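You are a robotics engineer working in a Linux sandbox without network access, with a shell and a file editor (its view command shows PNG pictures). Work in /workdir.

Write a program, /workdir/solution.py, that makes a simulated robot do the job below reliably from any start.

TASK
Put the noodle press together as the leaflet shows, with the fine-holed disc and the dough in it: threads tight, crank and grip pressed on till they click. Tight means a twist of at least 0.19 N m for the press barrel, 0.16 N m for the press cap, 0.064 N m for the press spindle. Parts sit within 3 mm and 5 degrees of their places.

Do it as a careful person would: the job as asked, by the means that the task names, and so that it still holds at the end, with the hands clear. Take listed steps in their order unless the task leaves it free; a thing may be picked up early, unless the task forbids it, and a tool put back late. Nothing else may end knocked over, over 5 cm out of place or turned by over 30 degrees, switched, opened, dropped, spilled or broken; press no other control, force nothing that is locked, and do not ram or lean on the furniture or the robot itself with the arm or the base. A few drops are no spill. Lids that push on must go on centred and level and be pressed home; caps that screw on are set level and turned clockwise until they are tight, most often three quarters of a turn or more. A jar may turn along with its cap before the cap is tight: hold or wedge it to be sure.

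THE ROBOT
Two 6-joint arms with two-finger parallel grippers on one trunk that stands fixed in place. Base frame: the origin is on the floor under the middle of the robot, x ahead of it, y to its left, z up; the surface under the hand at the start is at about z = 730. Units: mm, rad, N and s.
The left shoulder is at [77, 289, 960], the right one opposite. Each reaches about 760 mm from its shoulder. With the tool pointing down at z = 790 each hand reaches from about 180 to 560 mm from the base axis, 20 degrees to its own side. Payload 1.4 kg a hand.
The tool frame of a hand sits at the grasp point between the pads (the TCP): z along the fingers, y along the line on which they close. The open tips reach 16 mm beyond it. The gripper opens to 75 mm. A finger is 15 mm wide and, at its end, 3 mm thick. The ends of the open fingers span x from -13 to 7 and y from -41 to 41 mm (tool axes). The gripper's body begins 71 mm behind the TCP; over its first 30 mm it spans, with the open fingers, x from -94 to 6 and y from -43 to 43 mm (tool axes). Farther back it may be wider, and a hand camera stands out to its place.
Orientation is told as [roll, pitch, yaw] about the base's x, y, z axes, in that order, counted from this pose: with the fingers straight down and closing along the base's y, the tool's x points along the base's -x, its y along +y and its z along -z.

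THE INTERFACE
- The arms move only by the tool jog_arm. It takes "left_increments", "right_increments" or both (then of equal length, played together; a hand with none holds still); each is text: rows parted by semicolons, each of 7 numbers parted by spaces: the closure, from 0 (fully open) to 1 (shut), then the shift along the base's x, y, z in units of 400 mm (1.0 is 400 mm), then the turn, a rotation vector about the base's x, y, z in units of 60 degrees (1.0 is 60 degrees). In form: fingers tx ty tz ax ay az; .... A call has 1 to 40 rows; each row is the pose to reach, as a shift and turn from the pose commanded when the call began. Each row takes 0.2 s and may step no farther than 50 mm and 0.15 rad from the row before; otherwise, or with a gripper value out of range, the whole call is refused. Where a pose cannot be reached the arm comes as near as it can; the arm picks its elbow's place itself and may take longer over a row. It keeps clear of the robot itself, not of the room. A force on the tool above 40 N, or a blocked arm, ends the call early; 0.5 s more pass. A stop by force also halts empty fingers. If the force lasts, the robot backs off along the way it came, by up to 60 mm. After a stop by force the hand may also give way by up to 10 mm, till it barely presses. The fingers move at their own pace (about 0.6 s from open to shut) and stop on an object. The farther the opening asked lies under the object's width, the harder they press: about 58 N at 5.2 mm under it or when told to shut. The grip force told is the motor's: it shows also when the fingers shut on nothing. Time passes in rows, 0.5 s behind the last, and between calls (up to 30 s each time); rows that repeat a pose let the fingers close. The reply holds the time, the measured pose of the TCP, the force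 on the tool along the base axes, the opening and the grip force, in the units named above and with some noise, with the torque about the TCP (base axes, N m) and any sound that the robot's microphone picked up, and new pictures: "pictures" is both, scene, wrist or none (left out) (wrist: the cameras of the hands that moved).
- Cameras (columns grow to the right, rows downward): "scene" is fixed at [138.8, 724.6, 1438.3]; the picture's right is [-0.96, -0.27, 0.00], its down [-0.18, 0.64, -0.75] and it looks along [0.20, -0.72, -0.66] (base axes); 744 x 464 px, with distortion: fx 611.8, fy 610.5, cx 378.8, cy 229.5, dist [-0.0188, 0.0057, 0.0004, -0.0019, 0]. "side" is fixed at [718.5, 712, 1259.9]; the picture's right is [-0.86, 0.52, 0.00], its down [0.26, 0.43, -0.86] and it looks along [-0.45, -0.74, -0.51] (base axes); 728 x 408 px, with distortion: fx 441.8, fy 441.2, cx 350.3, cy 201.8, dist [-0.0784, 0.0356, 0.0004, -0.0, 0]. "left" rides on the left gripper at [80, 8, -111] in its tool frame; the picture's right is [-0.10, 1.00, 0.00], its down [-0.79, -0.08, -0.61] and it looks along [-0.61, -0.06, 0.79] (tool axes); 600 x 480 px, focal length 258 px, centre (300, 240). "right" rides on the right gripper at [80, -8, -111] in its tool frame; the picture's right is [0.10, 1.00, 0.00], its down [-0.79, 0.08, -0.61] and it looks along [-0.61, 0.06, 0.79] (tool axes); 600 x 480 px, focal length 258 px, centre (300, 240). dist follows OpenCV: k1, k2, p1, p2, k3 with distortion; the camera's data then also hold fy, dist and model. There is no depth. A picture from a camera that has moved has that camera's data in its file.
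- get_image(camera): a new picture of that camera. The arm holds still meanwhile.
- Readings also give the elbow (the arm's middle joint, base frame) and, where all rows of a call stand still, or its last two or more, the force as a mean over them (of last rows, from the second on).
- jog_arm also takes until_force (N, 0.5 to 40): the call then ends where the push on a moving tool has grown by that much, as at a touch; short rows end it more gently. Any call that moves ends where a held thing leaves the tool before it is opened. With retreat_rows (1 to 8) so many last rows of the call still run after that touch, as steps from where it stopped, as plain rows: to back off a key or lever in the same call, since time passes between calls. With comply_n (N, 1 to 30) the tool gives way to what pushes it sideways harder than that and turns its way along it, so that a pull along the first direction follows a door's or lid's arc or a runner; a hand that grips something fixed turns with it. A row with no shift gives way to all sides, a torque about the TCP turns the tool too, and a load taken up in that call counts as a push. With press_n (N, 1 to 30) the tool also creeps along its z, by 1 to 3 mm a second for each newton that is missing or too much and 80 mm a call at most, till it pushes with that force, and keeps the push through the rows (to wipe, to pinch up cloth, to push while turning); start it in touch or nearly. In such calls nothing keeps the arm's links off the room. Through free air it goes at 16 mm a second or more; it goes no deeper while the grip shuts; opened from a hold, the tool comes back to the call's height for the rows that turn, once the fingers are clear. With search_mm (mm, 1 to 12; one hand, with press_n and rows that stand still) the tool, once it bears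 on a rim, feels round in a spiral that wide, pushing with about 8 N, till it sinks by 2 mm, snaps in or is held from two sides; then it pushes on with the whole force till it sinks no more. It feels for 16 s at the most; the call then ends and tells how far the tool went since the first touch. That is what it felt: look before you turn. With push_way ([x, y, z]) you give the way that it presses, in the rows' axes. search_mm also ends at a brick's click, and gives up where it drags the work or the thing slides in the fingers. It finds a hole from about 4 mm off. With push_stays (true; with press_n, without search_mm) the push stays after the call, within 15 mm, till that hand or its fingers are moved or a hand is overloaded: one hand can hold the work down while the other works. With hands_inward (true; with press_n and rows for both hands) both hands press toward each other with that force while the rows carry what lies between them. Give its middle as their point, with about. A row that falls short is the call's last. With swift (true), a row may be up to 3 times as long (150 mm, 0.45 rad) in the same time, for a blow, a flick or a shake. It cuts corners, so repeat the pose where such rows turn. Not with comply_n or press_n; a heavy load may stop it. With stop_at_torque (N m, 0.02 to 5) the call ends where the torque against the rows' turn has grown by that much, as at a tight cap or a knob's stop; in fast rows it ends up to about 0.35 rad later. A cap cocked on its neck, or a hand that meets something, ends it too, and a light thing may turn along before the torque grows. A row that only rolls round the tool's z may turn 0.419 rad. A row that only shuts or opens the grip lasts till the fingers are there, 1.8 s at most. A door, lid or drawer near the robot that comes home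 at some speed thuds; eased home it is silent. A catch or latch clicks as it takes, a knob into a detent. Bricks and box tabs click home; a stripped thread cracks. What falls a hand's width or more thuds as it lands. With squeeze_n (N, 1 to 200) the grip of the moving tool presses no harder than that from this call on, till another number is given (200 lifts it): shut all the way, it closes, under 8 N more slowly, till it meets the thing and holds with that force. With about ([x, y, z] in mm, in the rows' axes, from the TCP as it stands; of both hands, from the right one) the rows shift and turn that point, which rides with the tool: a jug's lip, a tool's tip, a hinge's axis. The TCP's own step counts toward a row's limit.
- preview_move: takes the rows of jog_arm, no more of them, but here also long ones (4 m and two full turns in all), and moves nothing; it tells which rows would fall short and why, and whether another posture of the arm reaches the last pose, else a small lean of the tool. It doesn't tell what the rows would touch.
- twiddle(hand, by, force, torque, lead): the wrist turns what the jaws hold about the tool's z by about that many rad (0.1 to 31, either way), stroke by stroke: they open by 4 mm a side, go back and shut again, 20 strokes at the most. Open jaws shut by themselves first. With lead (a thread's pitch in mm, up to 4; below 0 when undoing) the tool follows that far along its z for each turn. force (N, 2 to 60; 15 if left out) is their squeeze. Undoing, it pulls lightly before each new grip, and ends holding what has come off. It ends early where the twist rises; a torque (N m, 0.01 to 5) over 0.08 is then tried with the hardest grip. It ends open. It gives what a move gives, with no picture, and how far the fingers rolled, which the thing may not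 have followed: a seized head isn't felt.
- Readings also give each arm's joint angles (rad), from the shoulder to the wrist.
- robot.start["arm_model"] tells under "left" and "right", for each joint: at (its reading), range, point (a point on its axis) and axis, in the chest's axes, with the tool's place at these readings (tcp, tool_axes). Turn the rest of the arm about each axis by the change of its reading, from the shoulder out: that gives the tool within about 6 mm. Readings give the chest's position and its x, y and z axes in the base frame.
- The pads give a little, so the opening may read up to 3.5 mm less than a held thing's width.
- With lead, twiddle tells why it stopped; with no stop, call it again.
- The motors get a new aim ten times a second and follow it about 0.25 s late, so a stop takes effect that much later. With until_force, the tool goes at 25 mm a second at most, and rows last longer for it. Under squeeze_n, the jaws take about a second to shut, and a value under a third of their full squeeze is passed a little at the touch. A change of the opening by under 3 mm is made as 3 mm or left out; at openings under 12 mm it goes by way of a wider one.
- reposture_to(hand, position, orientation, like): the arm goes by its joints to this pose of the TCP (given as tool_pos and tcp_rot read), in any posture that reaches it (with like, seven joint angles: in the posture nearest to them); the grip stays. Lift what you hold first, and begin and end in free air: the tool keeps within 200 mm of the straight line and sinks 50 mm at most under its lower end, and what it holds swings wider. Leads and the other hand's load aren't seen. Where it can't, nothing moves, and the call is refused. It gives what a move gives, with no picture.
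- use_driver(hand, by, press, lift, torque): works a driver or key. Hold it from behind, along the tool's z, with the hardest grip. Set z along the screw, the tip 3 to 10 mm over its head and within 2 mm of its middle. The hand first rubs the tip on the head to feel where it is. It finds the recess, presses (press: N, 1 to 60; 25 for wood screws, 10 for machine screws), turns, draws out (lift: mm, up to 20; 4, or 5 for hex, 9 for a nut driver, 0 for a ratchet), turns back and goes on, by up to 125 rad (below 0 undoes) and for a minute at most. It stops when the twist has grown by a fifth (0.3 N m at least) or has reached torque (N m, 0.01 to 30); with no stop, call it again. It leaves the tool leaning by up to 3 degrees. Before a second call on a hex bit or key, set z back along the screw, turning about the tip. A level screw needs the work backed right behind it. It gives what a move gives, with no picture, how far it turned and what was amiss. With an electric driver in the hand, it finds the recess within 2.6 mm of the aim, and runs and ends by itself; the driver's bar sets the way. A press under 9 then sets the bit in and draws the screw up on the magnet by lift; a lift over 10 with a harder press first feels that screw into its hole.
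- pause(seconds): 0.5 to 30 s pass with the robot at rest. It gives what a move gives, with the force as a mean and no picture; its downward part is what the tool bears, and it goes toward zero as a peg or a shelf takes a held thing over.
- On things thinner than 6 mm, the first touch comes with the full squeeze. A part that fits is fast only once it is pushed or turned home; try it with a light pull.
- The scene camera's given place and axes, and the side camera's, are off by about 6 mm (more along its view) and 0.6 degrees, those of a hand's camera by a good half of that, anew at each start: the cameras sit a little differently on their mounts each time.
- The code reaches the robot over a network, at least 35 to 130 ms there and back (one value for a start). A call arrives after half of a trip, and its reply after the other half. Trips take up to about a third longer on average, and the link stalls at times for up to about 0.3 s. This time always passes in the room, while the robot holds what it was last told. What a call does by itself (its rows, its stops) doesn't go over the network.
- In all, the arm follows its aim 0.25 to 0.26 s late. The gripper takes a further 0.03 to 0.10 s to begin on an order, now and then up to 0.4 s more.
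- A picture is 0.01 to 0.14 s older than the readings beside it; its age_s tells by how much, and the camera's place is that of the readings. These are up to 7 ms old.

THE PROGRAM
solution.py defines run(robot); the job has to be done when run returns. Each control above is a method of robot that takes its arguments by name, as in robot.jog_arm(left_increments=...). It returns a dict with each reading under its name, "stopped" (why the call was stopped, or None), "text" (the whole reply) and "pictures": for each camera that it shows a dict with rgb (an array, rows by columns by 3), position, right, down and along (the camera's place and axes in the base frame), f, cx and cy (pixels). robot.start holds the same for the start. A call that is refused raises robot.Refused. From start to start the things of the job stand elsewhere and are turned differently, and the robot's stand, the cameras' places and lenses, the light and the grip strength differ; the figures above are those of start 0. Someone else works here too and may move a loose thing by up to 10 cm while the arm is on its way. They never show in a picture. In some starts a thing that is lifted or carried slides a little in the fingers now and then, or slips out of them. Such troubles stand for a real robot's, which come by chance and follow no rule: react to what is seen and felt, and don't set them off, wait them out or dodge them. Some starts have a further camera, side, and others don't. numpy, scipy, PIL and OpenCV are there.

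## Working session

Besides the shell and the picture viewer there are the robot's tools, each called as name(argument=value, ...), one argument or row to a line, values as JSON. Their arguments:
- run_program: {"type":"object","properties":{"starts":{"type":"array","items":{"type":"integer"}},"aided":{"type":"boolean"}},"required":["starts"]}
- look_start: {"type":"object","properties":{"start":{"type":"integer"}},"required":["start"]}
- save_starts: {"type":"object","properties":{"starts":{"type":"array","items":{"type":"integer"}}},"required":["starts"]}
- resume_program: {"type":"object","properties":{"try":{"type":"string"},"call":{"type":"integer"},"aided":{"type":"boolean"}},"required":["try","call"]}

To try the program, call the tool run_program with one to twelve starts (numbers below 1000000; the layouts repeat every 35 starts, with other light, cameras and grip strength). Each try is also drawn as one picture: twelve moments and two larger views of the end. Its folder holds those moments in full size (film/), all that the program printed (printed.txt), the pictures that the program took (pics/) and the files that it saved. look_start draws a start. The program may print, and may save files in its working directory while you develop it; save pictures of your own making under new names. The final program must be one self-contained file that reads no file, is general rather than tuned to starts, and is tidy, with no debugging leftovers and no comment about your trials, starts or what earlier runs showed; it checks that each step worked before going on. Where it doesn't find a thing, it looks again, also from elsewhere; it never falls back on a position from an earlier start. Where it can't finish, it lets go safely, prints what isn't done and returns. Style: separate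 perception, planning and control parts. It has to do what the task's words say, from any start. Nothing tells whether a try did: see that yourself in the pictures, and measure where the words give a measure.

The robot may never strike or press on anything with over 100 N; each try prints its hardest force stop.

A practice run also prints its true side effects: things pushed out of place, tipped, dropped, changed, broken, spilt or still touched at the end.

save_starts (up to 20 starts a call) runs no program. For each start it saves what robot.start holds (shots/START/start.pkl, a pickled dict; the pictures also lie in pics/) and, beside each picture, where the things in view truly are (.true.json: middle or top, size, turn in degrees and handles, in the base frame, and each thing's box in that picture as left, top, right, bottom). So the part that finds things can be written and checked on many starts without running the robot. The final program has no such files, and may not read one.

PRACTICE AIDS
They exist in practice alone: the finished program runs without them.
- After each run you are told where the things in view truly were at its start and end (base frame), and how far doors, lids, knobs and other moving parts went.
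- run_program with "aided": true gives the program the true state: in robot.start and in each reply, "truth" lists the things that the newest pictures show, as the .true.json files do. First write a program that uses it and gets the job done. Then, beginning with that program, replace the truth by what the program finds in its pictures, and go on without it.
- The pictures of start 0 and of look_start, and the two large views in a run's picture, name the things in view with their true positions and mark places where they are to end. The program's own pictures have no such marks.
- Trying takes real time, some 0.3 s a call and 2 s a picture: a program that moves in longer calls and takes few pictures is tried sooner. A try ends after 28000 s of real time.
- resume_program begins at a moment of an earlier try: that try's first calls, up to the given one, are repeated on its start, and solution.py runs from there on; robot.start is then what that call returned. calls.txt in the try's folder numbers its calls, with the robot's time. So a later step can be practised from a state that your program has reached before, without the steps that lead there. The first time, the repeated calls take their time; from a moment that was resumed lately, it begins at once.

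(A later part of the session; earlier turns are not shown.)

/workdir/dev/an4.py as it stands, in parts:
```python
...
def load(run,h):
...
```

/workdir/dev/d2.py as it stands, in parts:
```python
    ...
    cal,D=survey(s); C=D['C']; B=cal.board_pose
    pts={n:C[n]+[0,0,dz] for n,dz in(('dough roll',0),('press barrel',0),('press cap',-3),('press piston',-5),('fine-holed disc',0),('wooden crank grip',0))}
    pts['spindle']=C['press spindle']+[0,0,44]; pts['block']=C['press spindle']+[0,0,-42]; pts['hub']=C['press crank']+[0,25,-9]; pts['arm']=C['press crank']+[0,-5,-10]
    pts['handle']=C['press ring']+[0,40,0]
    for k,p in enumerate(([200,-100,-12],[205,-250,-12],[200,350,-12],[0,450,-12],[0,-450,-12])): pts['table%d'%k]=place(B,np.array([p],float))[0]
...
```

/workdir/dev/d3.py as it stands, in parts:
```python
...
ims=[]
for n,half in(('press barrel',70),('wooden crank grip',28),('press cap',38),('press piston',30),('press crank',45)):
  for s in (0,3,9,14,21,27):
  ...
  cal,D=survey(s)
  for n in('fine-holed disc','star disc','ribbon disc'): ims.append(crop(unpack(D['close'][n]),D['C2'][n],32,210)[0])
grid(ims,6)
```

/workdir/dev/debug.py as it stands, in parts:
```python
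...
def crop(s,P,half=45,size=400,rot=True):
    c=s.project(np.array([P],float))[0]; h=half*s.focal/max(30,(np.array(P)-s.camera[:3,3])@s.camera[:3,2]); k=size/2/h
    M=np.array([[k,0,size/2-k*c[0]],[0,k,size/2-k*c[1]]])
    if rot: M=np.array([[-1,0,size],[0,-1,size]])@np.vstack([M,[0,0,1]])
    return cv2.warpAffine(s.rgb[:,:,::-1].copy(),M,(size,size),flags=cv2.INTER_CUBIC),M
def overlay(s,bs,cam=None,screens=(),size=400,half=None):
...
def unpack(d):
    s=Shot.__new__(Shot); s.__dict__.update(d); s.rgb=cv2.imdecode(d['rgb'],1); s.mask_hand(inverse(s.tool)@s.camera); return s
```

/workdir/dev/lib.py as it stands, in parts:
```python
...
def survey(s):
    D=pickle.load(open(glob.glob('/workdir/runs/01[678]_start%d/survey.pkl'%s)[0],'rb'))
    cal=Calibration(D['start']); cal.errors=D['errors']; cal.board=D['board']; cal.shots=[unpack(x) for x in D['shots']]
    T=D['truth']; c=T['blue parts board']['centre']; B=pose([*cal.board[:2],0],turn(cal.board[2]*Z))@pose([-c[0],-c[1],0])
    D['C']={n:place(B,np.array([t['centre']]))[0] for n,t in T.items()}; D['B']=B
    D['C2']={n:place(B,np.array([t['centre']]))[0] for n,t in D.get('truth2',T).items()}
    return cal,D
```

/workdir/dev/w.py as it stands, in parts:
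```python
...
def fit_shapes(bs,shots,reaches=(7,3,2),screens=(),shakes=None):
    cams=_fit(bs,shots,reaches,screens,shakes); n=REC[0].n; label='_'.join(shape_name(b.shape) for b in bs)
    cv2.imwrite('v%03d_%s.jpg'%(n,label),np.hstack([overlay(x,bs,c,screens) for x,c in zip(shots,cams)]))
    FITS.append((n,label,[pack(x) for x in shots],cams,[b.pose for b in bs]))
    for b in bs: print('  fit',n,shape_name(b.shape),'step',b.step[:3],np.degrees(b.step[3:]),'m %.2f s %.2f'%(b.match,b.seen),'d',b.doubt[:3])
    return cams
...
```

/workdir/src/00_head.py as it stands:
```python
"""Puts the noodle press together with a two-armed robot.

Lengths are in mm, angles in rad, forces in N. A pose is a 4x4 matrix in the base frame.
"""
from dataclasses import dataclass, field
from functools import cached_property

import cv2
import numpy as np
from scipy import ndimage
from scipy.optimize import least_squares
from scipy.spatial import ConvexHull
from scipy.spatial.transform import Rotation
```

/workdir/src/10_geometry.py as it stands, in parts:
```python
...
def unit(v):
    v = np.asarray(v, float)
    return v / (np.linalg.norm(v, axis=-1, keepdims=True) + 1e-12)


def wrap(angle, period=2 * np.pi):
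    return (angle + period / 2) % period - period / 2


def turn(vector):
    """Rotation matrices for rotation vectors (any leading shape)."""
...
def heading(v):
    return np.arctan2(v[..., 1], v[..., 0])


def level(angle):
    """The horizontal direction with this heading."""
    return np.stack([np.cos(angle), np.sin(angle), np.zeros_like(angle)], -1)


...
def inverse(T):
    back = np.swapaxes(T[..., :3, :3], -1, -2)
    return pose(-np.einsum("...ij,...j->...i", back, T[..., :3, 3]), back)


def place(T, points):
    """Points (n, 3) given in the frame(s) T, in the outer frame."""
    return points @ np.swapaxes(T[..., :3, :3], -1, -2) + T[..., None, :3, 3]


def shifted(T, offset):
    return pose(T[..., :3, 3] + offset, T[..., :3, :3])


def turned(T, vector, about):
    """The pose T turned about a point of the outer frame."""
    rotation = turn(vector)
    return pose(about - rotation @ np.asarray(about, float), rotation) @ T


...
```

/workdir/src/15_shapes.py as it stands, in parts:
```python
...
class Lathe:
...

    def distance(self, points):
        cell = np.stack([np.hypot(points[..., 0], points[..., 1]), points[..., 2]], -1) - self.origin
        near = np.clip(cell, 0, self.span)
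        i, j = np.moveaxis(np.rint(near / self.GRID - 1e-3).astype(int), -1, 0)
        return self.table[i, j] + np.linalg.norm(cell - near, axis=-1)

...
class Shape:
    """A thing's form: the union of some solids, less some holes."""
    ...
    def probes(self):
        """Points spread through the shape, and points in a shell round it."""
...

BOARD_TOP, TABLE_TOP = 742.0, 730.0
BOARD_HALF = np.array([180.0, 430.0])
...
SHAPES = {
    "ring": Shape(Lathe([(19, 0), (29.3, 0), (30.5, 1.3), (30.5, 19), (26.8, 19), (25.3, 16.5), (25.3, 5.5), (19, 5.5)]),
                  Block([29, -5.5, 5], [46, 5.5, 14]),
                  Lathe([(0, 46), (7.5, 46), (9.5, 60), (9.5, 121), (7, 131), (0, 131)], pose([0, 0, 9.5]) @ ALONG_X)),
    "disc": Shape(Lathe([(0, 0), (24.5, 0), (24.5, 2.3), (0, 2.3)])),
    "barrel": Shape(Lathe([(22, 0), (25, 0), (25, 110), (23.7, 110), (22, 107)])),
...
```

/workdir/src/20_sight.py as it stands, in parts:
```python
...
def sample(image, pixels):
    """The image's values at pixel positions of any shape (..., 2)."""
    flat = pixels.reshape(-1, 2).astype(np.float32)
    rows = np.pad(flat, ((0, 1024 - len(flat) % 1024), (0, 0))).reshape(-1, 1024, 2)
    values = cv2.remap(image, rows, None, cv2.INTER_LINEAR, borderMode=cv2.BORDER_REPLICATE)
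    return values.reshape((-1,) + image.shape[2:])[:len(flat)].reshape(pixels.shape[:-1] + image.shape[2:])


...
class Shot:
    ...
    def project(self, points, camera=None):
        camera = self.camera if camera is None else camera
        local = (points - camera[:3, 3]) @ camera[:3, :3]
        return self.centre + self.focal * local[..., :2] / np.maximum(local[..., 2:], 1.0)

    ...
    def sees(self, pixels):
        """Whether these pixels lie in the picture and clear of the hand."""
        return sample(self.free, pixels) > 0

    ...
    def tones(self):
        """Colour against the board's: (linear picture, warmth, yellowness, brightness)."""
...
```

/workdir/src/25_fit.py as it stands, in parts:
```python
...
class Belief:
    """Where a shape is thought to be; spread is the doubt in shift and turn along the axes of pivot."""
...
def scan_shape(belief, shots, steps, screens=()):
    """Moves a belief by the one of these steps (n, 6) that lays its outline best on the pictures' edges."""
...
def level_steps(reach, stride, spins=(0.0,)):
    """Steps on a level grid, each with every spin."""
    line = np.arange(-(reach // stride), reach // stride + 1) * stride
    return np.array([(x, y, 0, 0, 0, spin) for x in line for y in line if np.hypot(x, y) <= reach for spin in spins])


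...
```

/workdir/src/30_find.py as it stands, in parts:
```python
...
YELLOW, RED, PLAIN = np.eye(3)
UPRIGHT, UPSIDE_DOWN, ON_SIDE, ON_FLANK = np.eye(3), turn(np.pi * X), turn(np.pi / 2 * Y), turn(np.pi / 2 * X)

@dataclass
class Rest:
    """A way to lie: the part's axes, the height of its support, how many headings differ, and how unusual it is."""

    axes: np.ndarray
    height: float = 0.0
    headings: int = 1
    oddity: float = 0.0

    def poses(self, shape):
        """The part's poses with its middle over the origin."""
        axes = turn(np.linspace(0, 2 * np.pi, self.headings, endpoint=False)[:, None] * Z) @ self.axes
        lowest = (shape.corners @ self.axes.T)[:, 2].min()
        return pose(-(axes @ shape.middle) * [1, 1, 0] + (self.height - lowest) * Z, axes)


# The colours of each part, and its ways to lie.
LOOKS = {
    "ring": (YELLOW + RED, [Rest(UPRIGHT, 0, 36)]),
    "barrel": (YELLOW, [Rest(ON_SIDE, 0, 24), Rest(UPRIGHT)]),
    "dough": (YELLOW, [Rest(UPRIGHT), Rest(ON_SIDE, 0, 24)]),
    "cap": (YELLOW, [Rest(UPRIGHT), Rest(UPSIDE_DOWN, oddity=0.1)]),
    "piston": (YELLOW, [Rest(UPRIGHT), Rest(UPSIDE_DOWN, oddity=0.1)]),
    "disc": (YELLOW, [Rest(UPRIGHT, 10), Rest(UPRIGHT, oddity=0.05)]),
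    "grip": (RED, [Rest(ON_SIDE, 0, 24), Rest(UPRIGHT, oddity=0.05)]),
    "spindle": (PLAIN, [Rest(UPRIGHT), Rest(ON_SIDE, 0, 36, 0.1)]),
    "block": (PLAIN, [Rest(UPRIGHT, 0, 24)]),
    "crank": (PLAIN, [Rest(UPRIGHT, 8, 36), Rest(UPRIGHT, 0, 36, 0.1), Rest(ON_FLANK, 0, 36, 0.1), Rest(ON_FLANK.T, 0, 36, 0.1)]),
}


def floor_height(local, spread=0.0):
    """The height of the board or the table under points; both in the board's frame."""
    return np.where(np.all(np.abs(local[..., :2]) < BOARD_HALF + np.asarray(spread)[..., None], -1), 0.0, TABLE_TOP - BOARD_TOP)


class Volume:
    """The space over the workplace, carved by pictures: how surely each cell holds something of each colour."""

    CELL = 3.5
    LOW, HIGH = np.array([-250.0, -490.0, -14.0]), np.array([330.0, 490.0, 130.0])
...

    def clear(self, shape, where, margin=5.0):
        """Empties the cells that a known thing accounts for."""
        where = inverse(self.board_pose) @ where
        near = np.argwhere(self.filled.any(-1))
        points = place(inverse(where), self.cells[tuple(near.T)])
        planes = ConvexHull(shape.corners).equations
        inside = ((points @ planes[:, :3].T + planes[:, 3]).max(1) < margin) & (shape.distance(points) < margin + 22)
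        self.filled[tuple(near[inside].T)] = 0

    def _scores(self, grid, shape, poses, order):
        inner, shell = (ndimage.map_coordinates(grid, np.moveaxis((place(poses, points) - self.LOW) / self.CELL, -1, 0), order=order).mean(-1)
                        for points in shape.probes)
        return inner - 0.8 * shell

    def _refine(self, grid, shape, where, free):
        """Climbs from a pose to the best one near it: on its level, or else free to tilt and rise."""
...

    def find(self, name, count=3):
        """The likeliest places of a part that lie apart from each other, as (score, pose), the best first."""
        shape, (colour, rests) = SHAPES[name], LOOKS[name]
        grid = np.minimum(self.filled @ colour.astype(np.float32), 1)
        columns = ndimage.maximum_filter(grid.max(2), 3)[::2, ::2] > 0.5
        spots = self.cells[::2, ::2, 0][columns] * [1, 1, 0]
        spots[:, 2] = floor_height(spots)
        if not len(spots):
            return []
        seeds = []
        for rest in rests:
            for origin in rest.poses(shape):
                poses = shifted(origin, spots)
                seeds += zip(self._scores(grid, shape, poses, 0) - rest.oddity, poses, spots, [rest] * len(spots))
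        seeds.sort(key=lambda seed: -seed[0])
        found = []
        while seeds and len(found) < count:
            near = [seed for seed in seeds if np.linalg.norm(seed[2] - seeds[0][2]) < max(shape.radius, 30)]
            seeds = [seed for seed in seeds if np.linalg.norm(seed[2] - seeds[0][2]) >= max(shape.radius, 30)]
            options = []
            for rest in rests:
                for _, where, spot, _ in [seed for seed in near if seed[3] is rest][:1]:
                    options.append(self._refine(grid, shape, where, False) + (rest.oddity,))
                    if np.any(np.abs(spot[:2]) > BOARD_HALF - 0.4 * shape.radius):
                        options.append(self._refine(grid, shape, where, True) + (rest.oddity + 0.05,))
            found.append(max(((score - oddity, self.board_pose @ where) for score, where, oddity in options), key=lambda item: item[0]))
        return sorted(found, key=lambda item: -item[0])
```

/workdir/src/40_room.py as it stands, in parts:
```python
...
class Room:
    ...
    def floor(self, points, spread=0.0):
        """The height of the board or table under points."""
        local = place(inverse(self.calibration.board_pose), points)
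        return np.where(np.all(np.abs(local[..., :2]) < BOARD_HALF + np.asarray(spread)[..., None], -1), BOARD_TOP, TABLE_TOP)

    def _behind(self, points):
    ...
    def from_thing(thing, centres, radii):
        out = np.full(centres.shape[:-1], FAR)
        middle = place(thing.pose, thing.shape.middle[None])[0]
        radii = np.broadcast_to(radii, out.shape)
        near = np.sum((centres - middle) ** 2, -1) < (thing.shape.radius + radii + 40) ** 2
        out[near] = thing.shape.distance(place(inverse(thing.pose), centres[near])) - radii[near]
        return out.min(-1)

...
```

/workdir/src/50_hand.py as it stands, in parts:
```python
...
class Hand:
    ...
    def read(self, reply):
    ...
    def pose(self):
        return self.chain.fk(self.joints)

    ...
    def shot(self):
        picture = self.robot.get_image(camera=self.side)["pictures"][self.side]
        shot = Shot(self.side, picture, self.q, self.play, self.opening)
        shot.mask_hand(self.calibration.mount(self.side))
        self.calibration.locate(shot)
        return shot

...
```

View /workdir/dev/v/a.jpg

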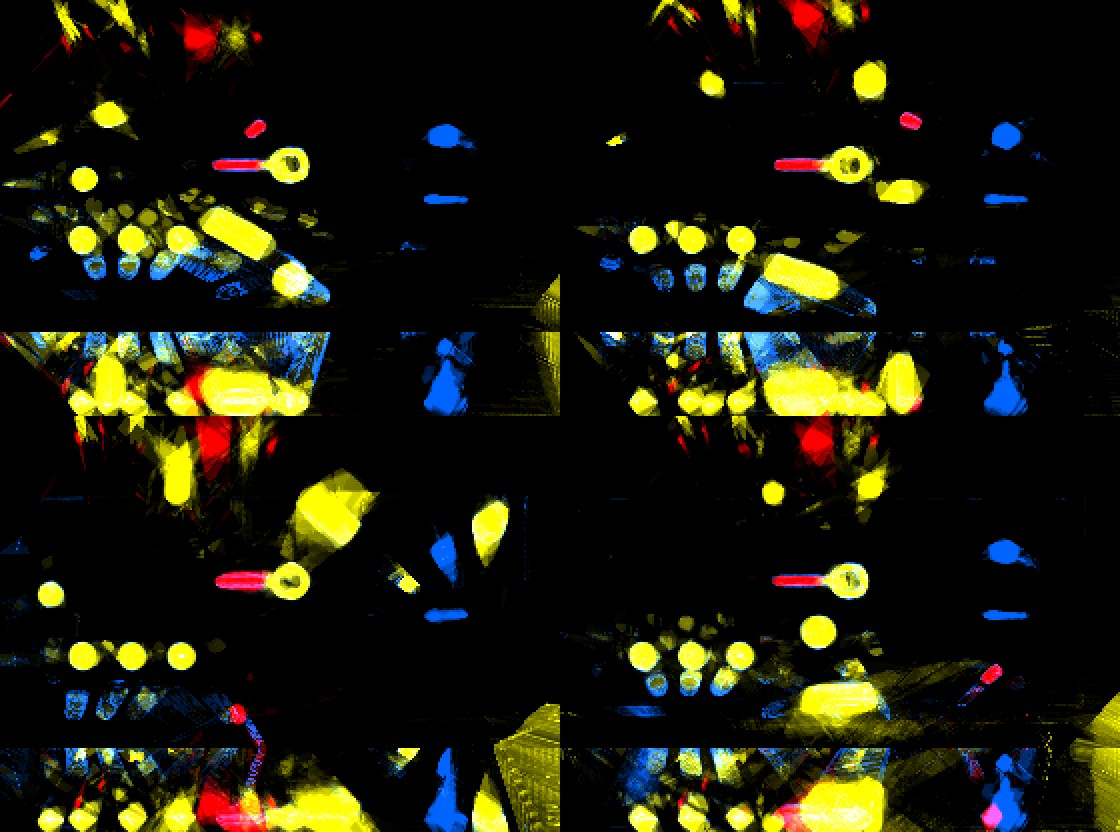

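```bash
cd /workdir && python3 - <<'E'
p='src/00_head.py'; s=open(p).read()
s=s.replace('from dataclasses','from copy import copy\nfrom dataclasses')
open(p,'w').write(s)
p='src/15_shapes.py'; s=open(p).read()
s=s.replace('''    def distance(self, points):
        """Signed distance of points in the shape's own frame."""''','''    def joined(self, other, where):
        """This shape together with another one, whose pose is given in this one's frame."""
        solids = [copy(solid) for solid in other.solids]
        for solid in solids:
            solid.at = where @ solid.at
        return Shape(*self.solids, *solids, holes=self.holes)

    def distance(self, points):
        """Signed distance of points in the shape's own frame."""''')
s=s.replace('''BOARD_TOP, TABLE_TOP =''','''@dataclass
class Thing:
    shape: Shape
    pose: np.ndarray

    @property
    def middle(self):
        return place(self.pose, self.shape.middle[None])[0]


BOARD_TOP, TABLE_TOP =''')
open(p,'w').write(s)
p='src/40_room.py'; s=open(p).read()
s=s.replace('''@dataclass
class Thing:
    shape: Shape
    pose: np.ndarray


''','')
s=s.replace('''        local = place(inverse(self.calibration.board_pose), points)
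        return np.where(np.all(np.abs(local[..., :2]) < BOARD_HALF + np.asarray(spread)[..., None], -1), BOARD_TOP, TABLE_TOP)
''','''        return BOARD_TOP + floor_height(place(inverse(self.calibration.board_pose), points), spread)
''')
s=s.replace('''        middle = place(thing.pose, thing.shape.middle[None])[0]
        radii = np.broadcast_to(radii, out.shape)
        near = np.sum((centres - middle) ** 2''','''        radii = np.broadcast_to(radii, out.shape)
        near = np.sum((centres - thing.middle) ** 2''')
open(p,'w').write(s)
p='src/30_find.py'; s=open(p).read()
a=s.index('@dataclass\nclass Rest'); b=s.index('def floor_height')
s=s[:a]+'''@dataclass
class Rest:
    """A way for a part to lie: its axes, how many headings differ, how unusual it is, and what it lies on."""

    axes: np.ndarray
    headings: int = 1
    oddity: float = 0.0
    support: str = None
    height: float = 0.0

    def shape(self, name):
        return SHAPES[name].joined(SHAPES[self.support], pose(-self.height * Z)) if self.support else SHAPES[name]

    def poses(self, shape):
        """The shape's poses with its middle over the origin."""
        axes = turn(np.linspace(0, 2 * np.pi, self.headings, endpoint=False)[:, None] * Z) @ self.axes
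        lowest = (shape.corners @ self.axes.T)[:, 2].min()
        return pose(-(axes @ shape.middle) * [1, 1, 0] - lowest * Z, axes)


# The colours of each part, and its ways to lie.
LOOKS = {
    "ring": (YELLOW + RED, [Rest(UPRIGHT, 36)]),
    "barrel": (YELLOW, [Rest(ON_SIDE, 24), Rest(UPRIGHT)]),
    "dough": (YELLOW, [Rest(UPRIGHT), Rest(ON_SIDE, 24)]),
    "cap": (YELLOW, [Rest(UPRIGHT), Rest(UPSIDE_DOWN, oddity=0.1)]),
    "piston": (YELLOW, [Rest(UPRIGHT), Rest(UPSIDE_DOWN, oddity=0.1)]),
    "disc": (YELLOW, [Rest(UPRIGHT, support="post", height=10), Rest(UPRIGHT, oddity=0.1)]),
    "grip": (RED, [Rest(ON_SIDE, 24), Rest(UPRIGHT, oddity=0.1)]),
    "spindle": (PLAIN, [Rest(UPRIGHT, 24, support="block"), Rest(ON_SIDE, 36, 0.15)]),
    "crank": (PLAIN, [Rest(UPRIGHT, 36, support="bar", height=8), Rest(UPRIGHT, 36, 0.15), Rest(ON_FLANK, 36, 0.15), Rest(ON_FLANK.T, 36, 0.15)]),
}


@dataclass
class Sighting(Thing):
    """A place where a part may be."""

    name: str
    rest: Rest
    tilted: bool
    score: float

    def overlaps(self, other):
        points = place(inverse(other.pose) @ self.pose, self.shape.probes[0])
        return np.linalg.norm(self.middle - other.middle) < 18 or np.mean(other.shape.distance(points) < 0) > 0.04


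'''+s[b:]
a=s.index('    def find(self')
s=s[:a]+'''    def sightings(self, name, count):
        """The likeliest ways for a part to lie at each of count places."""
        colour, rests = LOOKS[name]
        grid = np.minimum(self.filled @ colour.astype(np.float32), 1)
        spots = self.cells[::2, ::2, 0][ndimage.maximum_filter(grid[:, :, :14].max(2), 3)[::2, ::2] > 0.5]
        spots[:, 2] = floor_height(spots)
        shapes = [rest.shape(name) for rest in rests]
        origins = [rest.poses(shape) for rest, shape in zip(rests, shapes)]
        scores = [np.array([self._scores(grid, shape, shifted(origin, spots), 0) for origin in poses])
                  for shape, poses in zip(shapes, origins)]
        best = np.max([each.max(0) - rest.oddity for each, rest in zip(scores, rests)], 0)
        out = []
        for _ in range(count):
            if best.max(initial=0) < 0.15:
                break
            near = np.linalg.norm(spots - spots[best.argmax()], axis=1) < max(SHAPES[name].radius, 30)
            best[near] = 0
            for rest, shape, poses, each in zip(rests, shapes, origins, scores):
                k, spot = np.unravel_index(np.where(near, each, -1).argmax(), each.shape)
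                overhangs = np.any(np.abs(spots[spot, :2]) > BOARD_HALF - 0.4 * shape.radius) and not rest.support
                for tilted in (False, True)[:1 + overhangs]:
                    score, where = self._refine(grid, shape, shifted(poses[k], spots[spot]), tilted)
                    out.append(Sighting(shape, self.board_pose @ where, name, rest, tilted, score - rest.oddity - 0.07 * tilted))
        return out


def resting_belief(thing, shift=8.0, spin=0.15, tilt=0.008):
    """A belief about a thing that rests on something, which is the less level the greater tilt is."""
    return Belief(thing.shape, thing.pose, [shift, shift, max(1.5, 25 * tilt), tilt, tilt, spin], pose(thing.middle))


def nearest_shots(thing, shots, count):
    """The nearest shots that show a thing."""
    def distance(shot):
        ahead = (thing.middle - shot.camera[:3, 3]) @ shot.camera[:3, 2] > 40
        share = shot.sees(shot.project(place(thing.pose, thing.shape.corners))).mean()
        return np.linalg.norm(thing.middle - shot.camera[:3, 3]) / share ** 2 if ahead and share > 0.5 else np.inf

    return sorted((shot for shot in shots if distance(shot) < np.inf), key=distance)[:count]


def end_for_end(thing):
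    """The pose of a long part that lies the other way round."""
    long_axis = thing.pose[:3, np.ptp(thing.shape.corners, axis=0).argmax()]
    across = np.cross(long_axis, np.cross(Z, long_axis)) if abs(long_axis[2]) < 0.99 else X
    return turned(thing.pose, np.pi * unit(across), thing.middle)


def confirm(sighting, shots):
    """Lays a sighting on the edges in the shots, and adds to its score how well they agree."""
    shots = nearest_shots(sighting, shots, 4)
    options = [sighting.pose] + [end_for_end(sighting)] * (sighting.name == "crank" or sighting.rest.axes is ON_SIDE and sighting.name in ("grip", "spindle"))
    beliefs = [resting_belief(Thing(sighting.shape, where), 3, 0.1, 0.2 if sighting.tilted else 0.008) for where in options]
    for belief in beliefs:
        fit_shapes([belief], shots, (5, 2.5), shakes=0.7)
    best = max(beliefs, key=lambda belief: belief.match)
    sighting.pose, sighting.score = best.pose, sighting.score + best.match


def find_parts(board_pose, shots, wanted, known=()):
    """Sightings for the wanted parts (a name may come several times) that agree with each other and with known things."""
    volume = Volume(board_pose, shots)
    for thing in known:
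        volume.clear(thing)
    candidates = []
    for name in dict.fromkeys(wanted):
        found = volume.sightings(name, 3 + 3 * (name in ("cap", "piston", "disc")))
        top = max([sighting.score for sighting in found], default=0)
        candidates += [sighting for sighting in found if sighting.score > top - 0.25]
    for sighting in candidates:
        confirm(sighting, shots)
    wanted, chosen = list(wanted), []
    for sighting in sorted(candidates, key=lambda sighting: -sighting.score):
        if sighting.name in wanted and sighting.score > 0.7 and not any(sighting.overlaps(other) for other in chosen):
            wanted.remove(sighting.name)
            chosen.append(sighting)
    return chosen, candidates
'''
s=s.replace('''    def clear(self, shape, where, margin=5.0):
        """Empties the cells that a known thing accounts for."""
        where = inverse(self.board_pose) @ where
''','''    def clear(self, thing, margin=5.0):
        """Empties the cells that a known thing accounts for."""
        shape, where = thing.shape, inverse(self.board_pose) @ thing.pose
''')
open(p,'w').write(s)
E
cat > dev/d4.py <<'E'
from lib import *
NM={'ring':'press ring','disc':'fine-holed disc','barrel':'press barrel','dough':'dough roll','piston':'press piston','cap':'press cap','spindle':'press spindle','crank':'press crank','grip':'wooden crank grip'}
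for s in map(int,sys.argv[1:]):
    cal,D=survey(s); t0=time.time()
    F,A=find_parts(cal.board_pose,cal.shots,list(LOOKS)+['disc']*2); out=[]
    pickle.dump([(f.name,f.pose,LOOKS[f.name][1].index(f.rest) if 0 else [r is f.rest for r in LOOKS[f.name][1]].index(True),f.tilted,f.score) for f in F],open('/workdir/dev/found/%d.pkl'%s,'wb'))
    for n in LOOKS:
        for f in [f for f in F if f.name==n] or [None]:
            if f is None: out.append('%s MISSING'%n); continue
            ts=[NM[n]] if n!='disc' else ['fine-holed disc','star disc','ribbon disc']
            mid=Thing(SHAPES[n],f.pose).middle; t=min(ts,key=lambda t:np.linalg.norm(mid-D['C'][t])); e=np.linalg.norm(mid-D['C'][t]-[0,2,0])
            tilt=np.degrees(np.arccos(f.pose[2,2].clip(-1,1))); tt=D['truth'][t]['tilt']; dt=min(abs(tilt-tt),abs(180-tilt-tt))
            rival=max([a.score for a in A if a.name==n and not any(a.overlaps(g) for g in F)]+[a.score for a in A if a.name!=n and a.overlaps(f)]+[0])
            bad=e>4.5 or dt>5 or (n=='crank' and abs(wrap(heading(f.pose[:3,0])+np.pi/2))>.2)
            if bad or f.score-rival<.2 or f.score<1.0: out.append('%s%s %.2f/%.2f e%.0f t%d/%d'%('!'*bad,n,f.score,rival,e,tilt,tt))
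    print(s,'%.0fs'%(time.time()-t0),len(A),'; '.join(out),flush=True)
E
mkdir -p dev/found; cd dev && export OMP_NUM_THREADS=1 OPENBLAS_NUM_THREADS=1; (python3 d4.py $(seq 0 2 34) > /tmp/a.txt & python3 d4.py $(seq 1 2 34) > /tmp/b.txt; wait); sort -n /tmp/a.txt /tmp/b.txt
```

```text
0 8s 30 
1 9s 35 
2 9s 37 disc 1.63/1.44 e2 t0/0
3 9s 43 
4 8s 36 Traceback (most recent call last):
  File "/workdir/dev/d4.py", line 15, in <module>
    if bad or f.score-rival<.2 or f.score<1.0: out.append('%s%s %.2f/%.2f e%.0f t%d/%d'%('!'*bad,n,f.score,rival,e,tilt,tt))
                                                                                         ~~~^~~~
TypeError: can't multiply sequence by non-int of type 'numpy.bool'
Traceback (most recent call last):
  File "/workdir/dev/d4.py", line 15, in <module>
    if bad or f.score-rival<.2 or f.score<1.0: out.append('%s%s %.2f/%.2f e%.0f t%d/%d'%('!'*bad,n,f.score,rival,e,tilt,tt))
                                                                                         ~~~^~~~
TypeError: can't multiply sequence by non-int of type 'numpy.bool'
```

```bash
cd /workdir/dev && sed -i "s/'!'\*bad/'!'*int(bad)/" d4.py; export OMP_NUM_THREADS=1 OPENBLAS_NUM_THREADS=1; (python3 d4.py $(seq 0 2 34) > /tmp/a.txt & python3 d4.py $(seq 1 2 34) > /tmp/b.txt; wait); sort -n /tmp/a.txt /tmp/b.txt
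```

```text
0 8s 30 
1 9s 35 
2 9s 37 disc 1.63/1.44 e2 t0/0
3 9s 43 
4 9s 36 
5 10s 43 !barrel 1.41/1.04 e5 t90/90
6 8s 32 !barrel 1.50/0.91 e5 t89/90
7 9s 31 
8 9s 44 
9 9s 34 barrel 1.20/1.07 e1 t90/90
10 9s 35 
11 9s 38 
12 8s 31 
13 9s 32 !dough 1.55/1.17 e5 t0/0
14 9s 43 disc 1.66/1.47 e2 t0/0
15 8s 27 disc 1.67/1.48 e1 t0/0
16 9s 38 
17 9s 33 
18 9s 34 
19 8s 37 !grip 1.52/0.00 e5 t89/88
20 9s 35 !grip 1.59/0.00 e6 t89/88
21 9s 45 piston MISSING
22 9s 33 
23 10s 45 
24 10s 38 !dough 1.73/1.18 e5 t0/0
25 9s 33 
26 8s 31 
27 11s 54 
28 8s 30 
29 8s 33 disc 1.63/1.45 e2 t0/0
30 9s 36 !spindle 1.66/0.83 e5 t0/0
31 10s 38 
32 9s 36 
33 8s 29 
34 8s 35 grip MISSING
```

```bash
cd /workdir/dev && cat > d5.py <<'E'
from lib import *
ims=[]
for s,n,tn in((21,'piston','press piston'),(34,'grip','wooden crank grip'),(9,'barrel','press barrel')):
    cal,D=survey(s); F,A=find_parts(cal.board_pose,cal.shots,list(LOOKS)+['disc']*2); C=D['C'][tn]
    for a in A:
        if a.name==n or np.linalg.norm(a.middle-C)<40: print(s,a.name,a.tilted,'%.2f'%a.score,np.rint(a.middle-C),np.degrees(np.arccos(a.pose[2,2].clip(-1,1))).round())
    th=Thing(SHAPES[n],pose(C-SHAPES[n].middle)); sh=nearest_shots(th,cal.shots,6); row=[crop(x,C,70,210)[0] for x in sh]; ims+=row+[row[0]*0]*(6-len(row))
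grid(ims,6)
E
python3 d5.py
```

```text
21 piston False 1.38 [-280.  114.    5.] 0.0
21 piston False 0.96 [-279.  113.   -1.] 180.0
21 piston False 1.39 [-280.   29.    5.] 0.0
21 piston False 1.14 [-280.   29.   -2.] 180.0
21 piston False 1.38 [-278.  -57.    6.] 0.0
21 piston False 1.15 [-277.  -57.   -1.] 180.0
21 piston False 1.20 [  16. -272.   -9.] 0.0
21 piston True 1.14 [  18. -273.  -10.] 5.0
21 piston False 1.21 [-184. -335.    5.] 0.0
21 disc False 0.94 [ 2.  3. -4.] 0.0
21 disc True 0.95 [-5. -0. -7.] 37.0
34 grip False 1.13 [-119.  196.    0.] 90.0
34 grip False 1.16 [-115.  238.   -1.] 90.0
9 barrel False 1.20 [ 1.  1. -1.] 90.0
9 barrel True 1.16 [ 1.  1. -1.] 91.0
9 barrel False 0.49 [ 11. -24.  18.] 0.0
9 barrel True 0.64 [ -3. -17.  18.] 51.0
9 barrel False 0.64 [-122.  381.   31.] 0.0
9 dough False 1.07 [-11.  12.  -3.] 90.0
9 dough False 1.01 [  8. -10. -16.] 90.0
```

View /workdir/dev/v/a.jpg

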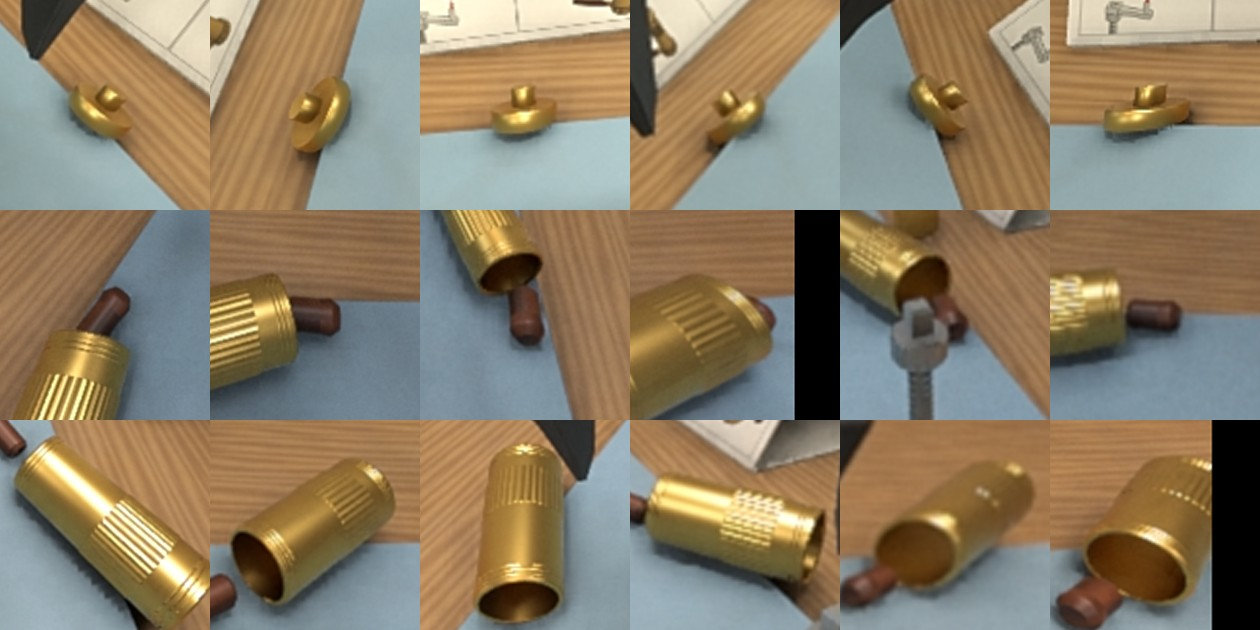

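```bash
cd /workdir && python3 - <<'E'
p='src/30_find.py'; s=open(p).read()
a=s.index('def find_parts')
s=s[:a]+'''def find_parts(board_pose, shots, wanted, known=()):
    """Sightings for the wanted parts (a name may come several times) that agree with each other and with known things."""
    volume, wanted, chosen = Volume(board_pose, shots), list(wanted), []
    for thing in known:
        volume.clear(thing)
    for least in (1.3, 1.0, 0.75):
        candidates = []
        for name in dict.fromkeys(wanted):
            found = volume.sightings(name, 2 + wanted.count(name))
            top = max([sighting.score for sighting in found], default=0)
            candidates += [sighting for sighting in found if sighting.score > top - 0.25]
        for sighting in candidates:
            confirm(sighting, shots)
        for sighting in sorted(candidates, key=lambda sighting: -sighting.score):
            if sighting.name in wanted and sighting.score > least and not any(sighting.overlaps(other) for other in chosen):
                wanted.remove(sighting.name)
                chosen.append(sighting)
                volume.clear(sighting)
    return chosen
'''
open(p,'w').write(s)
p='dev/d4.py'; s=open(p).read()
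s=s.replace("F,A=find_parts(","A=[]; _c=globals().setdefault('_c',confirm); confirm=lambda a,b:(A.append(a),_c(a,b)); F=find_parts(").replace('e>4.5','e>6.5').replace('<.2 or f.score<1.0','<.15 or f.score<1.25')
open(p,'w').write(s)
E
cd dev; export OMP_NUM_THREADS=1 OPENBLAS_NUM_THREADS=1; (python3 d4.py $(seq 0 2 34) > /tmp/a.txt & python3 d4.py $(seq 1 2 34) > /tmp/b.txt; wait); sort -n /tmp/a.txt /tmp/b.txt | awk 'NF>3'
```

```text
1 11s 0 crank 1.21/0.00 e1 t0/0
3 12s 0 crank 1.24/0.00 e3 t0/0
7 11s 0 spindle 1.13/0.00 e3 t0/0; crank 1.21/0.00 e2 t0/0
9 10s 0 barrel 1.20/0.00 e1 t90/90
10 11s 0 crank 1.19/0.00 e2 t0/0
11 11s 0 crank 1.25/0.00 e2 t0/0
14 12s 0 crank 1.14/0.00 e2 t0/0
20 11s 0 crank 1.11/0.00 e2 t0/0
24 11s 0 crank 1.16/0.00 e1 t0/0
31 10s 0 barrel 1.20/0.00 e2 t92/90
34 9s 0 grip 0.98/0.00 e2 t89/88
```

```bash
cd /workdir && cat > src/32_tell.py <<'E'
# =============================================================================
# Perception: telling like things apart
# =============================================================================

def hole_count(disc, shot):
    """How many separate dark spots a shot shows on a disc's face."""
    line = np.arange(-21, 21.1, 0.35)
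    face = np.stack(np.meshgrid(line, line, [2.3], indexing="ij"), -1)[:, :, 0]
    light = np.log(sample(shot.tones[0][..., 1], shot.project(place(disc, face))))
    dark = cv2.morphologyEx(light, cv2.MORPH_BLACKHAT, np.ones((15, 15))) * (np.hypot(face[..., 0], face[..., 1]) < 21)
    return ndimage.label(dark > max(0.05, 0.45 * np.percentile(dark, 99)))[1]


def knurl_lead(barrel, shots):
    """How much more ribbed a barrel looks above its middle than below it; below zero if it is the other way up."""
    lead = 0.0
    for shot in shots:
        eye = place(inverse(barrel), shot.camera[None, :3, 3])[0]
        around = 25 * level(heading(eye) + np.arange(-0.9, 0.9, 0.02))
        bands = around + (55 + np.outer([1, -1], np.arange(8, 28, 2.0)))[..., None, None] * Z
        pixels = shot.project(place(barrel, bands))
        if shot.sees(pixels).all():
            light = sample(np.log(shot.rgb[..., 1] + np.float32(10)), pixels).mean(1)
            ribs = np.abs(light - ndimage.gaussian_filter1d(light, 3, axis=1)).mean(1)
            lead += (ribs[0] - ribs[1]) / (ribs.sum() + 0.01)
    return lead
E
cat >> dev/lib.py <<'E'
def found(s):
    out=[]
    for n,P,k,t,sc in pickle.load(open('/workdir/dev/found/%d.pkl'%s,'rb')): r=LOOKS[n][1][k]; out.append(Sighting(r.shape(n),P,n,r,t,sc))
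    return out
E
cat > dev/d6.py <<'E'
from lib import *
ims=[]
for s in range(35):
    cal,D=survey(s); F=found(s); o='%2d'%s
    for t in('fine-holed disc','star disc','ribbon disc'):
        f=min(F,key=lambda f:np.linalg.norm(f.middle-D['C'][t])); sh=unpack(D['close'][t]); b=resting_belief(f,4); fit_shapes([b],[sh],(5,3,2))
        o+=' %2d/%2d(%.2f)'%(hole_count(b.pose,sh),hole_count(f.pose,nearest_shots(f,cal.shots,1)[0]),b.match)
    f=next(f for f in F if f.name=='barrel'); sh=unpack(D['close']['press barrel']); b=resting_belief(f,8); scan_shape(b,[sh],level_steps(30,1.5,(-.08,0,.08))); fit_shapes([b],[sh],(5,3,2))
    k=knurl_lead(b.pose,[sh]); o+=' | knurl %5.2f %s m%.2f'%(k,np.array([knurl_lead(f.pose,[x]) for x in nearest_shots(f,cal.shots,4)]),b.match)
    f=next(f for f in F if f.name=='grip'); sh=unpack(D['close']['wooden crank grip']); ms=[]
    for P in(f.pose,end_for_end(f)):
        b=resting_belief(Thing(f.shape,P),4,.1,.2 if f.tilted else .02); fit_shapes([b],[sh],(5,3,2,1.5)); ms.append(b.match)
    o+=' | grip %s'%np.array(ms); print(o)
E
cd dev; python3 d6.py
```

```text
 0 37/37(0.98)  6/ 4(0.97)  2/ 2(0.97) | knurl  0.85 [0.79 0.58 0.58 0.74] m0.87 | grip [0.83 0.66]
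 1 37/37(0.98)  6/ 7(0.98)  2/ 2(0.99) | knurl  0.73 [0.73 0.7  0.77 0.77] m0.74 | grip [0.82 0.71]
 2 37/30(0.98)  7/ 5(0.98)  2/ 2(0.97) | knurl  0.89 [0.83 0.77 0.8  0.74] m0.82 | grip [0.87 0.66]
 3 37/37(0.98)  6/ 4(0.98)  2/ 3(0.98) | knurl -0.53 [-0.55 -0.67 -0.38 -0.77] m0.68 | grip [0.75 0.62]
 4 37/37(0.91)  6/ 5(0.95)  2/ 2(0.88) | knurl  0.80 [0.8  0.68 0.61 0.52] m0.80 | grip [0.86 0.68]
 5 37/37(0.97)  6/ 5(0.97)  2/ 2(0.96) | knurl  0.35 [0.58 0.67 0.66 0.61] m0.85 | grip [0.84 0.62]
 6 37/37(0.98)  6/ 6(0.97)  2/ 2(0.97) | knurl -0.63 [-0.61 -0.35 -0.63 -0.37] m0.81 | grip [0.85 0.65]
 7 37/37(0.97)  6/ 7(0.96)  2/ 2(0.95) | knurl  0.32 [0.65 0.49 0.68 0.7 ] m0.57 | grip [0.32 0.29]
 8 37/37(0.99)  6/ 4(0.98)  2/ 4(0.99) | knurl  0.81 [0.8  0.56 0.76 0.53] m0.84 | grip [0.19 0.22]
 9 37/38(0.97)  6/ 6(0.98)  3/ 2(0.96) | knurl -0.57 [-0.7  -0.57 -0.59 -0.21] m0.61 | grip [0.84 0.54]
10 38/37(0.97)  6/ 6(0.93)  2/ 2(0.98) | knurl -0.31 [-0.84 -0.83 -0.8  -0.84] m0.81 | grip [0.84 0.64]
11 37/37(0.98)  6/ 5(0.98)  2/ 2(0.98) | knurl  0.92 [0.82 0.56 0.85 0.64] m0.86 | grip [0.9  0.37]
12 37/37(0.97)  6/ 4(0.96)  2/ 2(0.96) | knurl  0.71 [0.63 0.   0.46 0.  ] m0.71 | grip [0.87 0.72]
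13 37/37(0.98)  6/ 6(0.99)  2/ 2(0.98) | knurl -0.91 [-0.83 -0.8  -0.8   0.  ] m0.83 | grip [0.82 0.63]
14 37/41(0.99)  6/ 6(0.98)  2/ 2(0.98) | knurl  0.33 [0.58 0.73 0.37 0.54] m0.81 | grip [0.82 0.68]
15 37/39(0.99)  6/ 5(0.98)  2/ 2(0.98) | knurl -0.86 [-0.75 -0.79 -0.63 -0.61] m0.77 | grip [0.01 0.01]
16 37/37(0.98)  6/ 6(0.99)  2/ 2(0.98) | knurl  0.72 [0.54 0.53 0.4  0.  ] m0.73 | grip [0.73 0.54]
17 37/37(0.94)  7/ 6(0.96)  2/ 5(0.92) | knurl  0.73 [0.63 0.53 0.64 0.55] m0.82 | grip [0.83 0.65]
18 37/37(0.98)  6/ 4(0.97)  2/ 3(0.98) | knurl -0.65 [-0.82 -0.79 -0.72 -0.67] m0.78 | grip [0.82 0.65]
19 37/37(0.98)  6/ 6(0.99)  2/ 3(0.99) | knurl -0.80 [-0.7  -0.76 -0.76 -0.49] m0.72 | grip [0.14 0.1 ]
20 37/37(0.97)  6/ 6(0.96)  2/ 4(0.98) | knurl  0.71 [0.73 0.   0.37 0.57] m0.78 | grip [0.37 0.47]
21 37/37(0.98)  6/ 8(0.97)  2/ 4(0.97) | knurl  0.65 [0.54 0.78 0.58 0.72] m0.75 | grip [0.84 0.58]
22 37/37(0.98)  6/ 6(0.99)  2/ 2(0.99) | knurl  0.58 [0.7  0.65 0.5  0.53] m0.81 | grip [0.75 0.64]
23 37/37(0.98)  6/ 5(0.98)  2/ 2(0.98) | knurl  0.77 [0.59 0.6  0.67 0.63] m0.68 | grip [0.79 0.62]
24 37/37(0.98)  6/ 7(0.97)  2/ 2(0.98) | knurl  0.49 [0.77 0.74 0.75 0.65] m0.78 | grip [0.79 0.4 ]
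25 36/37(0.98)  6/ 5(0.96)  3/ 2(0.98) | knurl -0.75 [-0.82 -0.73  0.    0.  ] m0.60 | grip [0.78 0.56]
26 37/37(0.97)  6/ 7(0.97)  2/ 2(0.98) | knurl -0.81 [-0.82 -0.74 -0.69 -0.66] m0.85 | grip [0.35 0.43]
27 37/37(0.98)  6/ 6(0.96)  2/ 2(0.98) | knurl  0.54 [0.61 0.   0.68 0.1 ] m0.64 | grip [0.62 0.33]
28 37/37(0.98)  6/ 7(0.98)  2/ 4(0.98) | knurl -0.58 [-0.76 -0.56 -0.36  0.  ] m0.76 | grip [0.74 0.65]
29 37/36(0.97)  6/ 6(0.97)  2/ 2(0.96) | knurl  0.69 [0.47 0.8  0.28 0.63] m0.88 | grip [0.88 0.7 ]
30 37/37(0.97)  6/ 5(0.97)  2/ 2(0.97) | knurl  0.63 [0.21 0.79 0.6  0.12] m0.75 | grip [0.82 0.67]
31 37/39(0.98)  6/ 7(0.96)  2/ 2(0.98) | knurl  0.67 [0.6  0.67 0.61 0.63] m0.47 | grip [0.81 0.59]
32 37/37(0.98)  6/10(0.98)  2/ 2(0.98) | knurl -0.74 [-0.79 -0.6  -0.47 -0.62] m0.78 | grip [0.77 0.65]
33 37/41(0.96)  6/ 5(0.97)  2/ 2(0.95) | knurl -0.83 [-0.78 -0.71 -0.68 -0.71] m0.90 | grip [0.87 0.69]
34 37/37(0.98)  6/ 8(0.97)  2/ 2(0.98) | knurl  0.71 [0.69 0.59 0.   0.  ] m0.72 | grip [0.85 0.68]
```

```bash
cd /workdir/dev && cat > d7.py <<'E'
from lib import *
ims=[]
for s in range(35):
    cal,D=survey(s); F=found(s); o='%2d'%s
    for n,tn in(('grip','wooden crank grip'),('piston','press piston'),('cap','press cap'),('dough','dough roll'),('crank','press crank'),('spindle','press spindle'),('ring','press ring'),('barrel','press barrel')):
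        f=next(f for f in F if f.name==n)
        if tn not in D['close'] or np.linalg.norm(D['C'][tn]-D['C2'][tn])>3: o+=' %s -'%n; continue
        sh=unpack(D['close'][tn]); b=resting_belief(f,8,.1,.1 if f.tilted else .01); scan_shape(b,[sh],level_steps(20,1.5,(-.08,0,.08))); fit_shapes([b],[sh],(5,3,2))
        d=np.linalg.norm(b.step[:2]); o+=' %s%s %.0f/%.2f'%(n[:3],'*'*int(f.tilted),d,b.match)
        if d>6.5 or b.match<.55: ims.append(overlay(sh,[b],size=200)); cv2.putText(ims[-1],'%d %.0f %.2f'%(s,d,b.match),(2,14),0,.5,(255,255,255),1)
    print(o)
grid(ims[:36],6)
E
python3 d7.py
```

```text
 0 gri 1/0.82 pis 1/0.97 cap 2/0.84 dou 1/0.89 cra 1/0.74 spi 1/0.91 rin 2/0.85 bar 1/0.85
 1 gri 2/0.85 pis 1/0.97 cap 2/0.84 dou 6/0.86 cra 1/0.75 spi 1/0.84 rin 4/0.87 bar 3/0.74
 2 gri 3/0.87 pis 5/0.87 cap 1/0.87 dou* 1/0.74 cra 4/0.81 spi 3/0.93 rin 2/0.84 bar 3/0.81
 3 gri 1/0.78 pis* 3/0.79 cap 4/0.78 dou 1/0.89 cra 2/0.72 spi 3/0.89 rin 4/0.87 bar 4/0.69
 4 gri 3/0.87 pis 4/0.84 cap 3/0.86 dou 2/0.88 cra 1/0.79 spi 3/0.90 rin 6/0.89 bar 3/0.80
 5 gri 3/0.83 pis 1/0.82 cap - dou 2/0.88 cra 2/0.69 spi 2/0.93 rin 1/0.80 barrel -
 6 gri 2/0.85 pis 3/0.91 cap 2/0.81 dou 3/0.89 cra 1/0.71 spi 4/0.88 rin 3/0.81 bar 1/0.79
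 7 gri 6/0.78 pis 3/0.91 cap 1/0.86 dou 4/0.85 cra 3/0.58 spi 3/0.28 rin 2/0.75 bar 5/0.59
 8 grip - pis* 5/0.83 cap 2/0.80 dou* 3/0.89 cra 1/0.71 spi 2/0.91 rin 4/0.81 bar 1/0.84
 9 gri 3/0.84 pis 6/0.96 cap 2/0.81 dou 4/0.88 cra 2/0.66 spi 2/0.78 rin 3/0.86 bar 2/0.60
10 gri 2/0.85 pis 1/0.91 cap 2/0.89 dou 1/0.76 cra 2/0.69 spi 0/0.94 rin 2/0.83 bar 1/0.81
11 gri 4/0.90 pis 15/0.85 cap 4/0.80 dou* 3/0.76 cra 2/0.72 spi 2/0.91 rin 2/0.82 bar 4/0.86
12 gri 2/0.88 pis 3/0.80 cap 1/0.85 dou 2/0.76 cra 2/0.73 spi 3/0.89 rin 2/0.82 bar 3/0.72
13 gri 3/0.83 pis 3/0.89 cap 2/0.80 dou 3/0.80 cra 1/0.73 spi 3/0.94 rin 4/0.89 bar 2/0.84
14 gri 2/0.82 pis 1/0.95 cap 4/0.85 dou 3/0.90 cra 2/0.72 spi 1/0.94 rin 3/0.91 bar* 4/0.82
15 grip - pis 3/0.86 cap 2/0.84 dou 3/0.78 cra 1/0.71 spi 2/0.78 rin 2/0.84 bar 2/0.77
16 gri 2/0.74 pis 7/0.90 cap 5/0.83 dou 10/0.89 cra 2/0.67 spi 3/0.85 rin 2/0.88 bar 4/0.73
17 gri 1/0.83 pis 5/0.82 cap 3/0.82 dou 1/0.79 cra 1/0.71 spi 3/0.87 rin 3/0.77 bar 3/0.82
18 gri 2/0.81 pis 2/0.85 cap 1/0.86 dou 1/0.90 cra 2/0.76 spi 3/0.93 rin 2/0.79 bar 1/0.78
19 gri 16/0.66 pis 3/0.84 cap 8/0.75 dou 1/0.90 cra 3/0.47 spi 3/0.92 rin 3/0.78 bar 2/0.73
20 gri 4/0.89 pis 3/0.95 cap 9/0.13 dou 19/0.10 cra 3/0.76 spi 1/0.91 rin 1/0.78 bar 0/0.78
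21 gri 2/0.85 pis* 3/0.85 cap* 3/0.86 dou 2/0.90 cra 1/0.73 spi 3/0.80 rin 3/0.77 bar 5/0.75
22 gri 2/0.77 pis 2/0.98 cap 1/0.77 dou 31/0.28 cra 2/0.74 spi 4/0.91 rin 1/0.89 bar 2/0.81
23 gri 0/0.80 pis 2/0.94 cap 3/0.85 dou* 6/0.74 cra 3/0.74 spi 4/0.79 rin 3/0.80 bar* 3/0.68
24 gri 3/0.78 pis 5/0.94 cap 3/0.87 dou 5/0.77 cra 1/0.74 spi 1/0.86 rin 2/0.82 bar 1/0.78
25 gri 1/0.78 piston - cap 4/0.88 dou 4/0.88 cra 1/0.75 spi 2/0.90 rin 2/0.84 bar 2/0.61
26 gri 5/0.81 pis 3/0.81 cap 2/0.87 dou 2/0.89 cra 1/0.75 spi 3/0.86 rin 4/0.85 bar 2/0.85
27 gri* 4/0.72 pis 3/0.83 cap 4/0.86 dou* 7/0.57 cra 2/0.63 spi 2/0.88 rin 18/0.47 bar 3/0.64
28 gri 2/0.75 pis 4/0.80 cap 1/0.80 dou 0/0.90 cra 0/0.78 spi 3/0.94 rin 3/0.88 bar 1/0.76
29 gri 2/0.89 pis 1/0.95 cap 2/0.90 dou 2/0.90 cra 2/0.81 spi 1/0.93 rin 2/0.84 bar 1/0.88
30 gri 2/0.83 pis 1/0.69 cap 2/0.85 dou 2/0.90 cra 1/0.79 spi 2/0.94 rin 2/0.86 bar 3/0.74
31 gri 3/0.81 pis 1/0.95 cap 3/0.85 dou 2/0.71 cra 2/0.71 spi 1/0.90 rin 2/0.86 bar* 4/0.63
32 gri 4/0.77 pis* 1/0.82 cap 4/0.81 dou 3/0.52 cra 2/0.61 spi 2/0.90 rin 4/0.86 bar 5/0.78
33 gri 2/0.87 piston - cap 1/0.81 dou 3/0.74 cra 1/0.73 spi 1/0.90 rin 2/0.82 bar 1/0.90
34 gri 1/0.85 pis 1/0.79 cap 1/0.82 dou 3/0.63 cra 2/0.74 spi 3/0.93 rin 2/0.87 bar 2/0.72
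```

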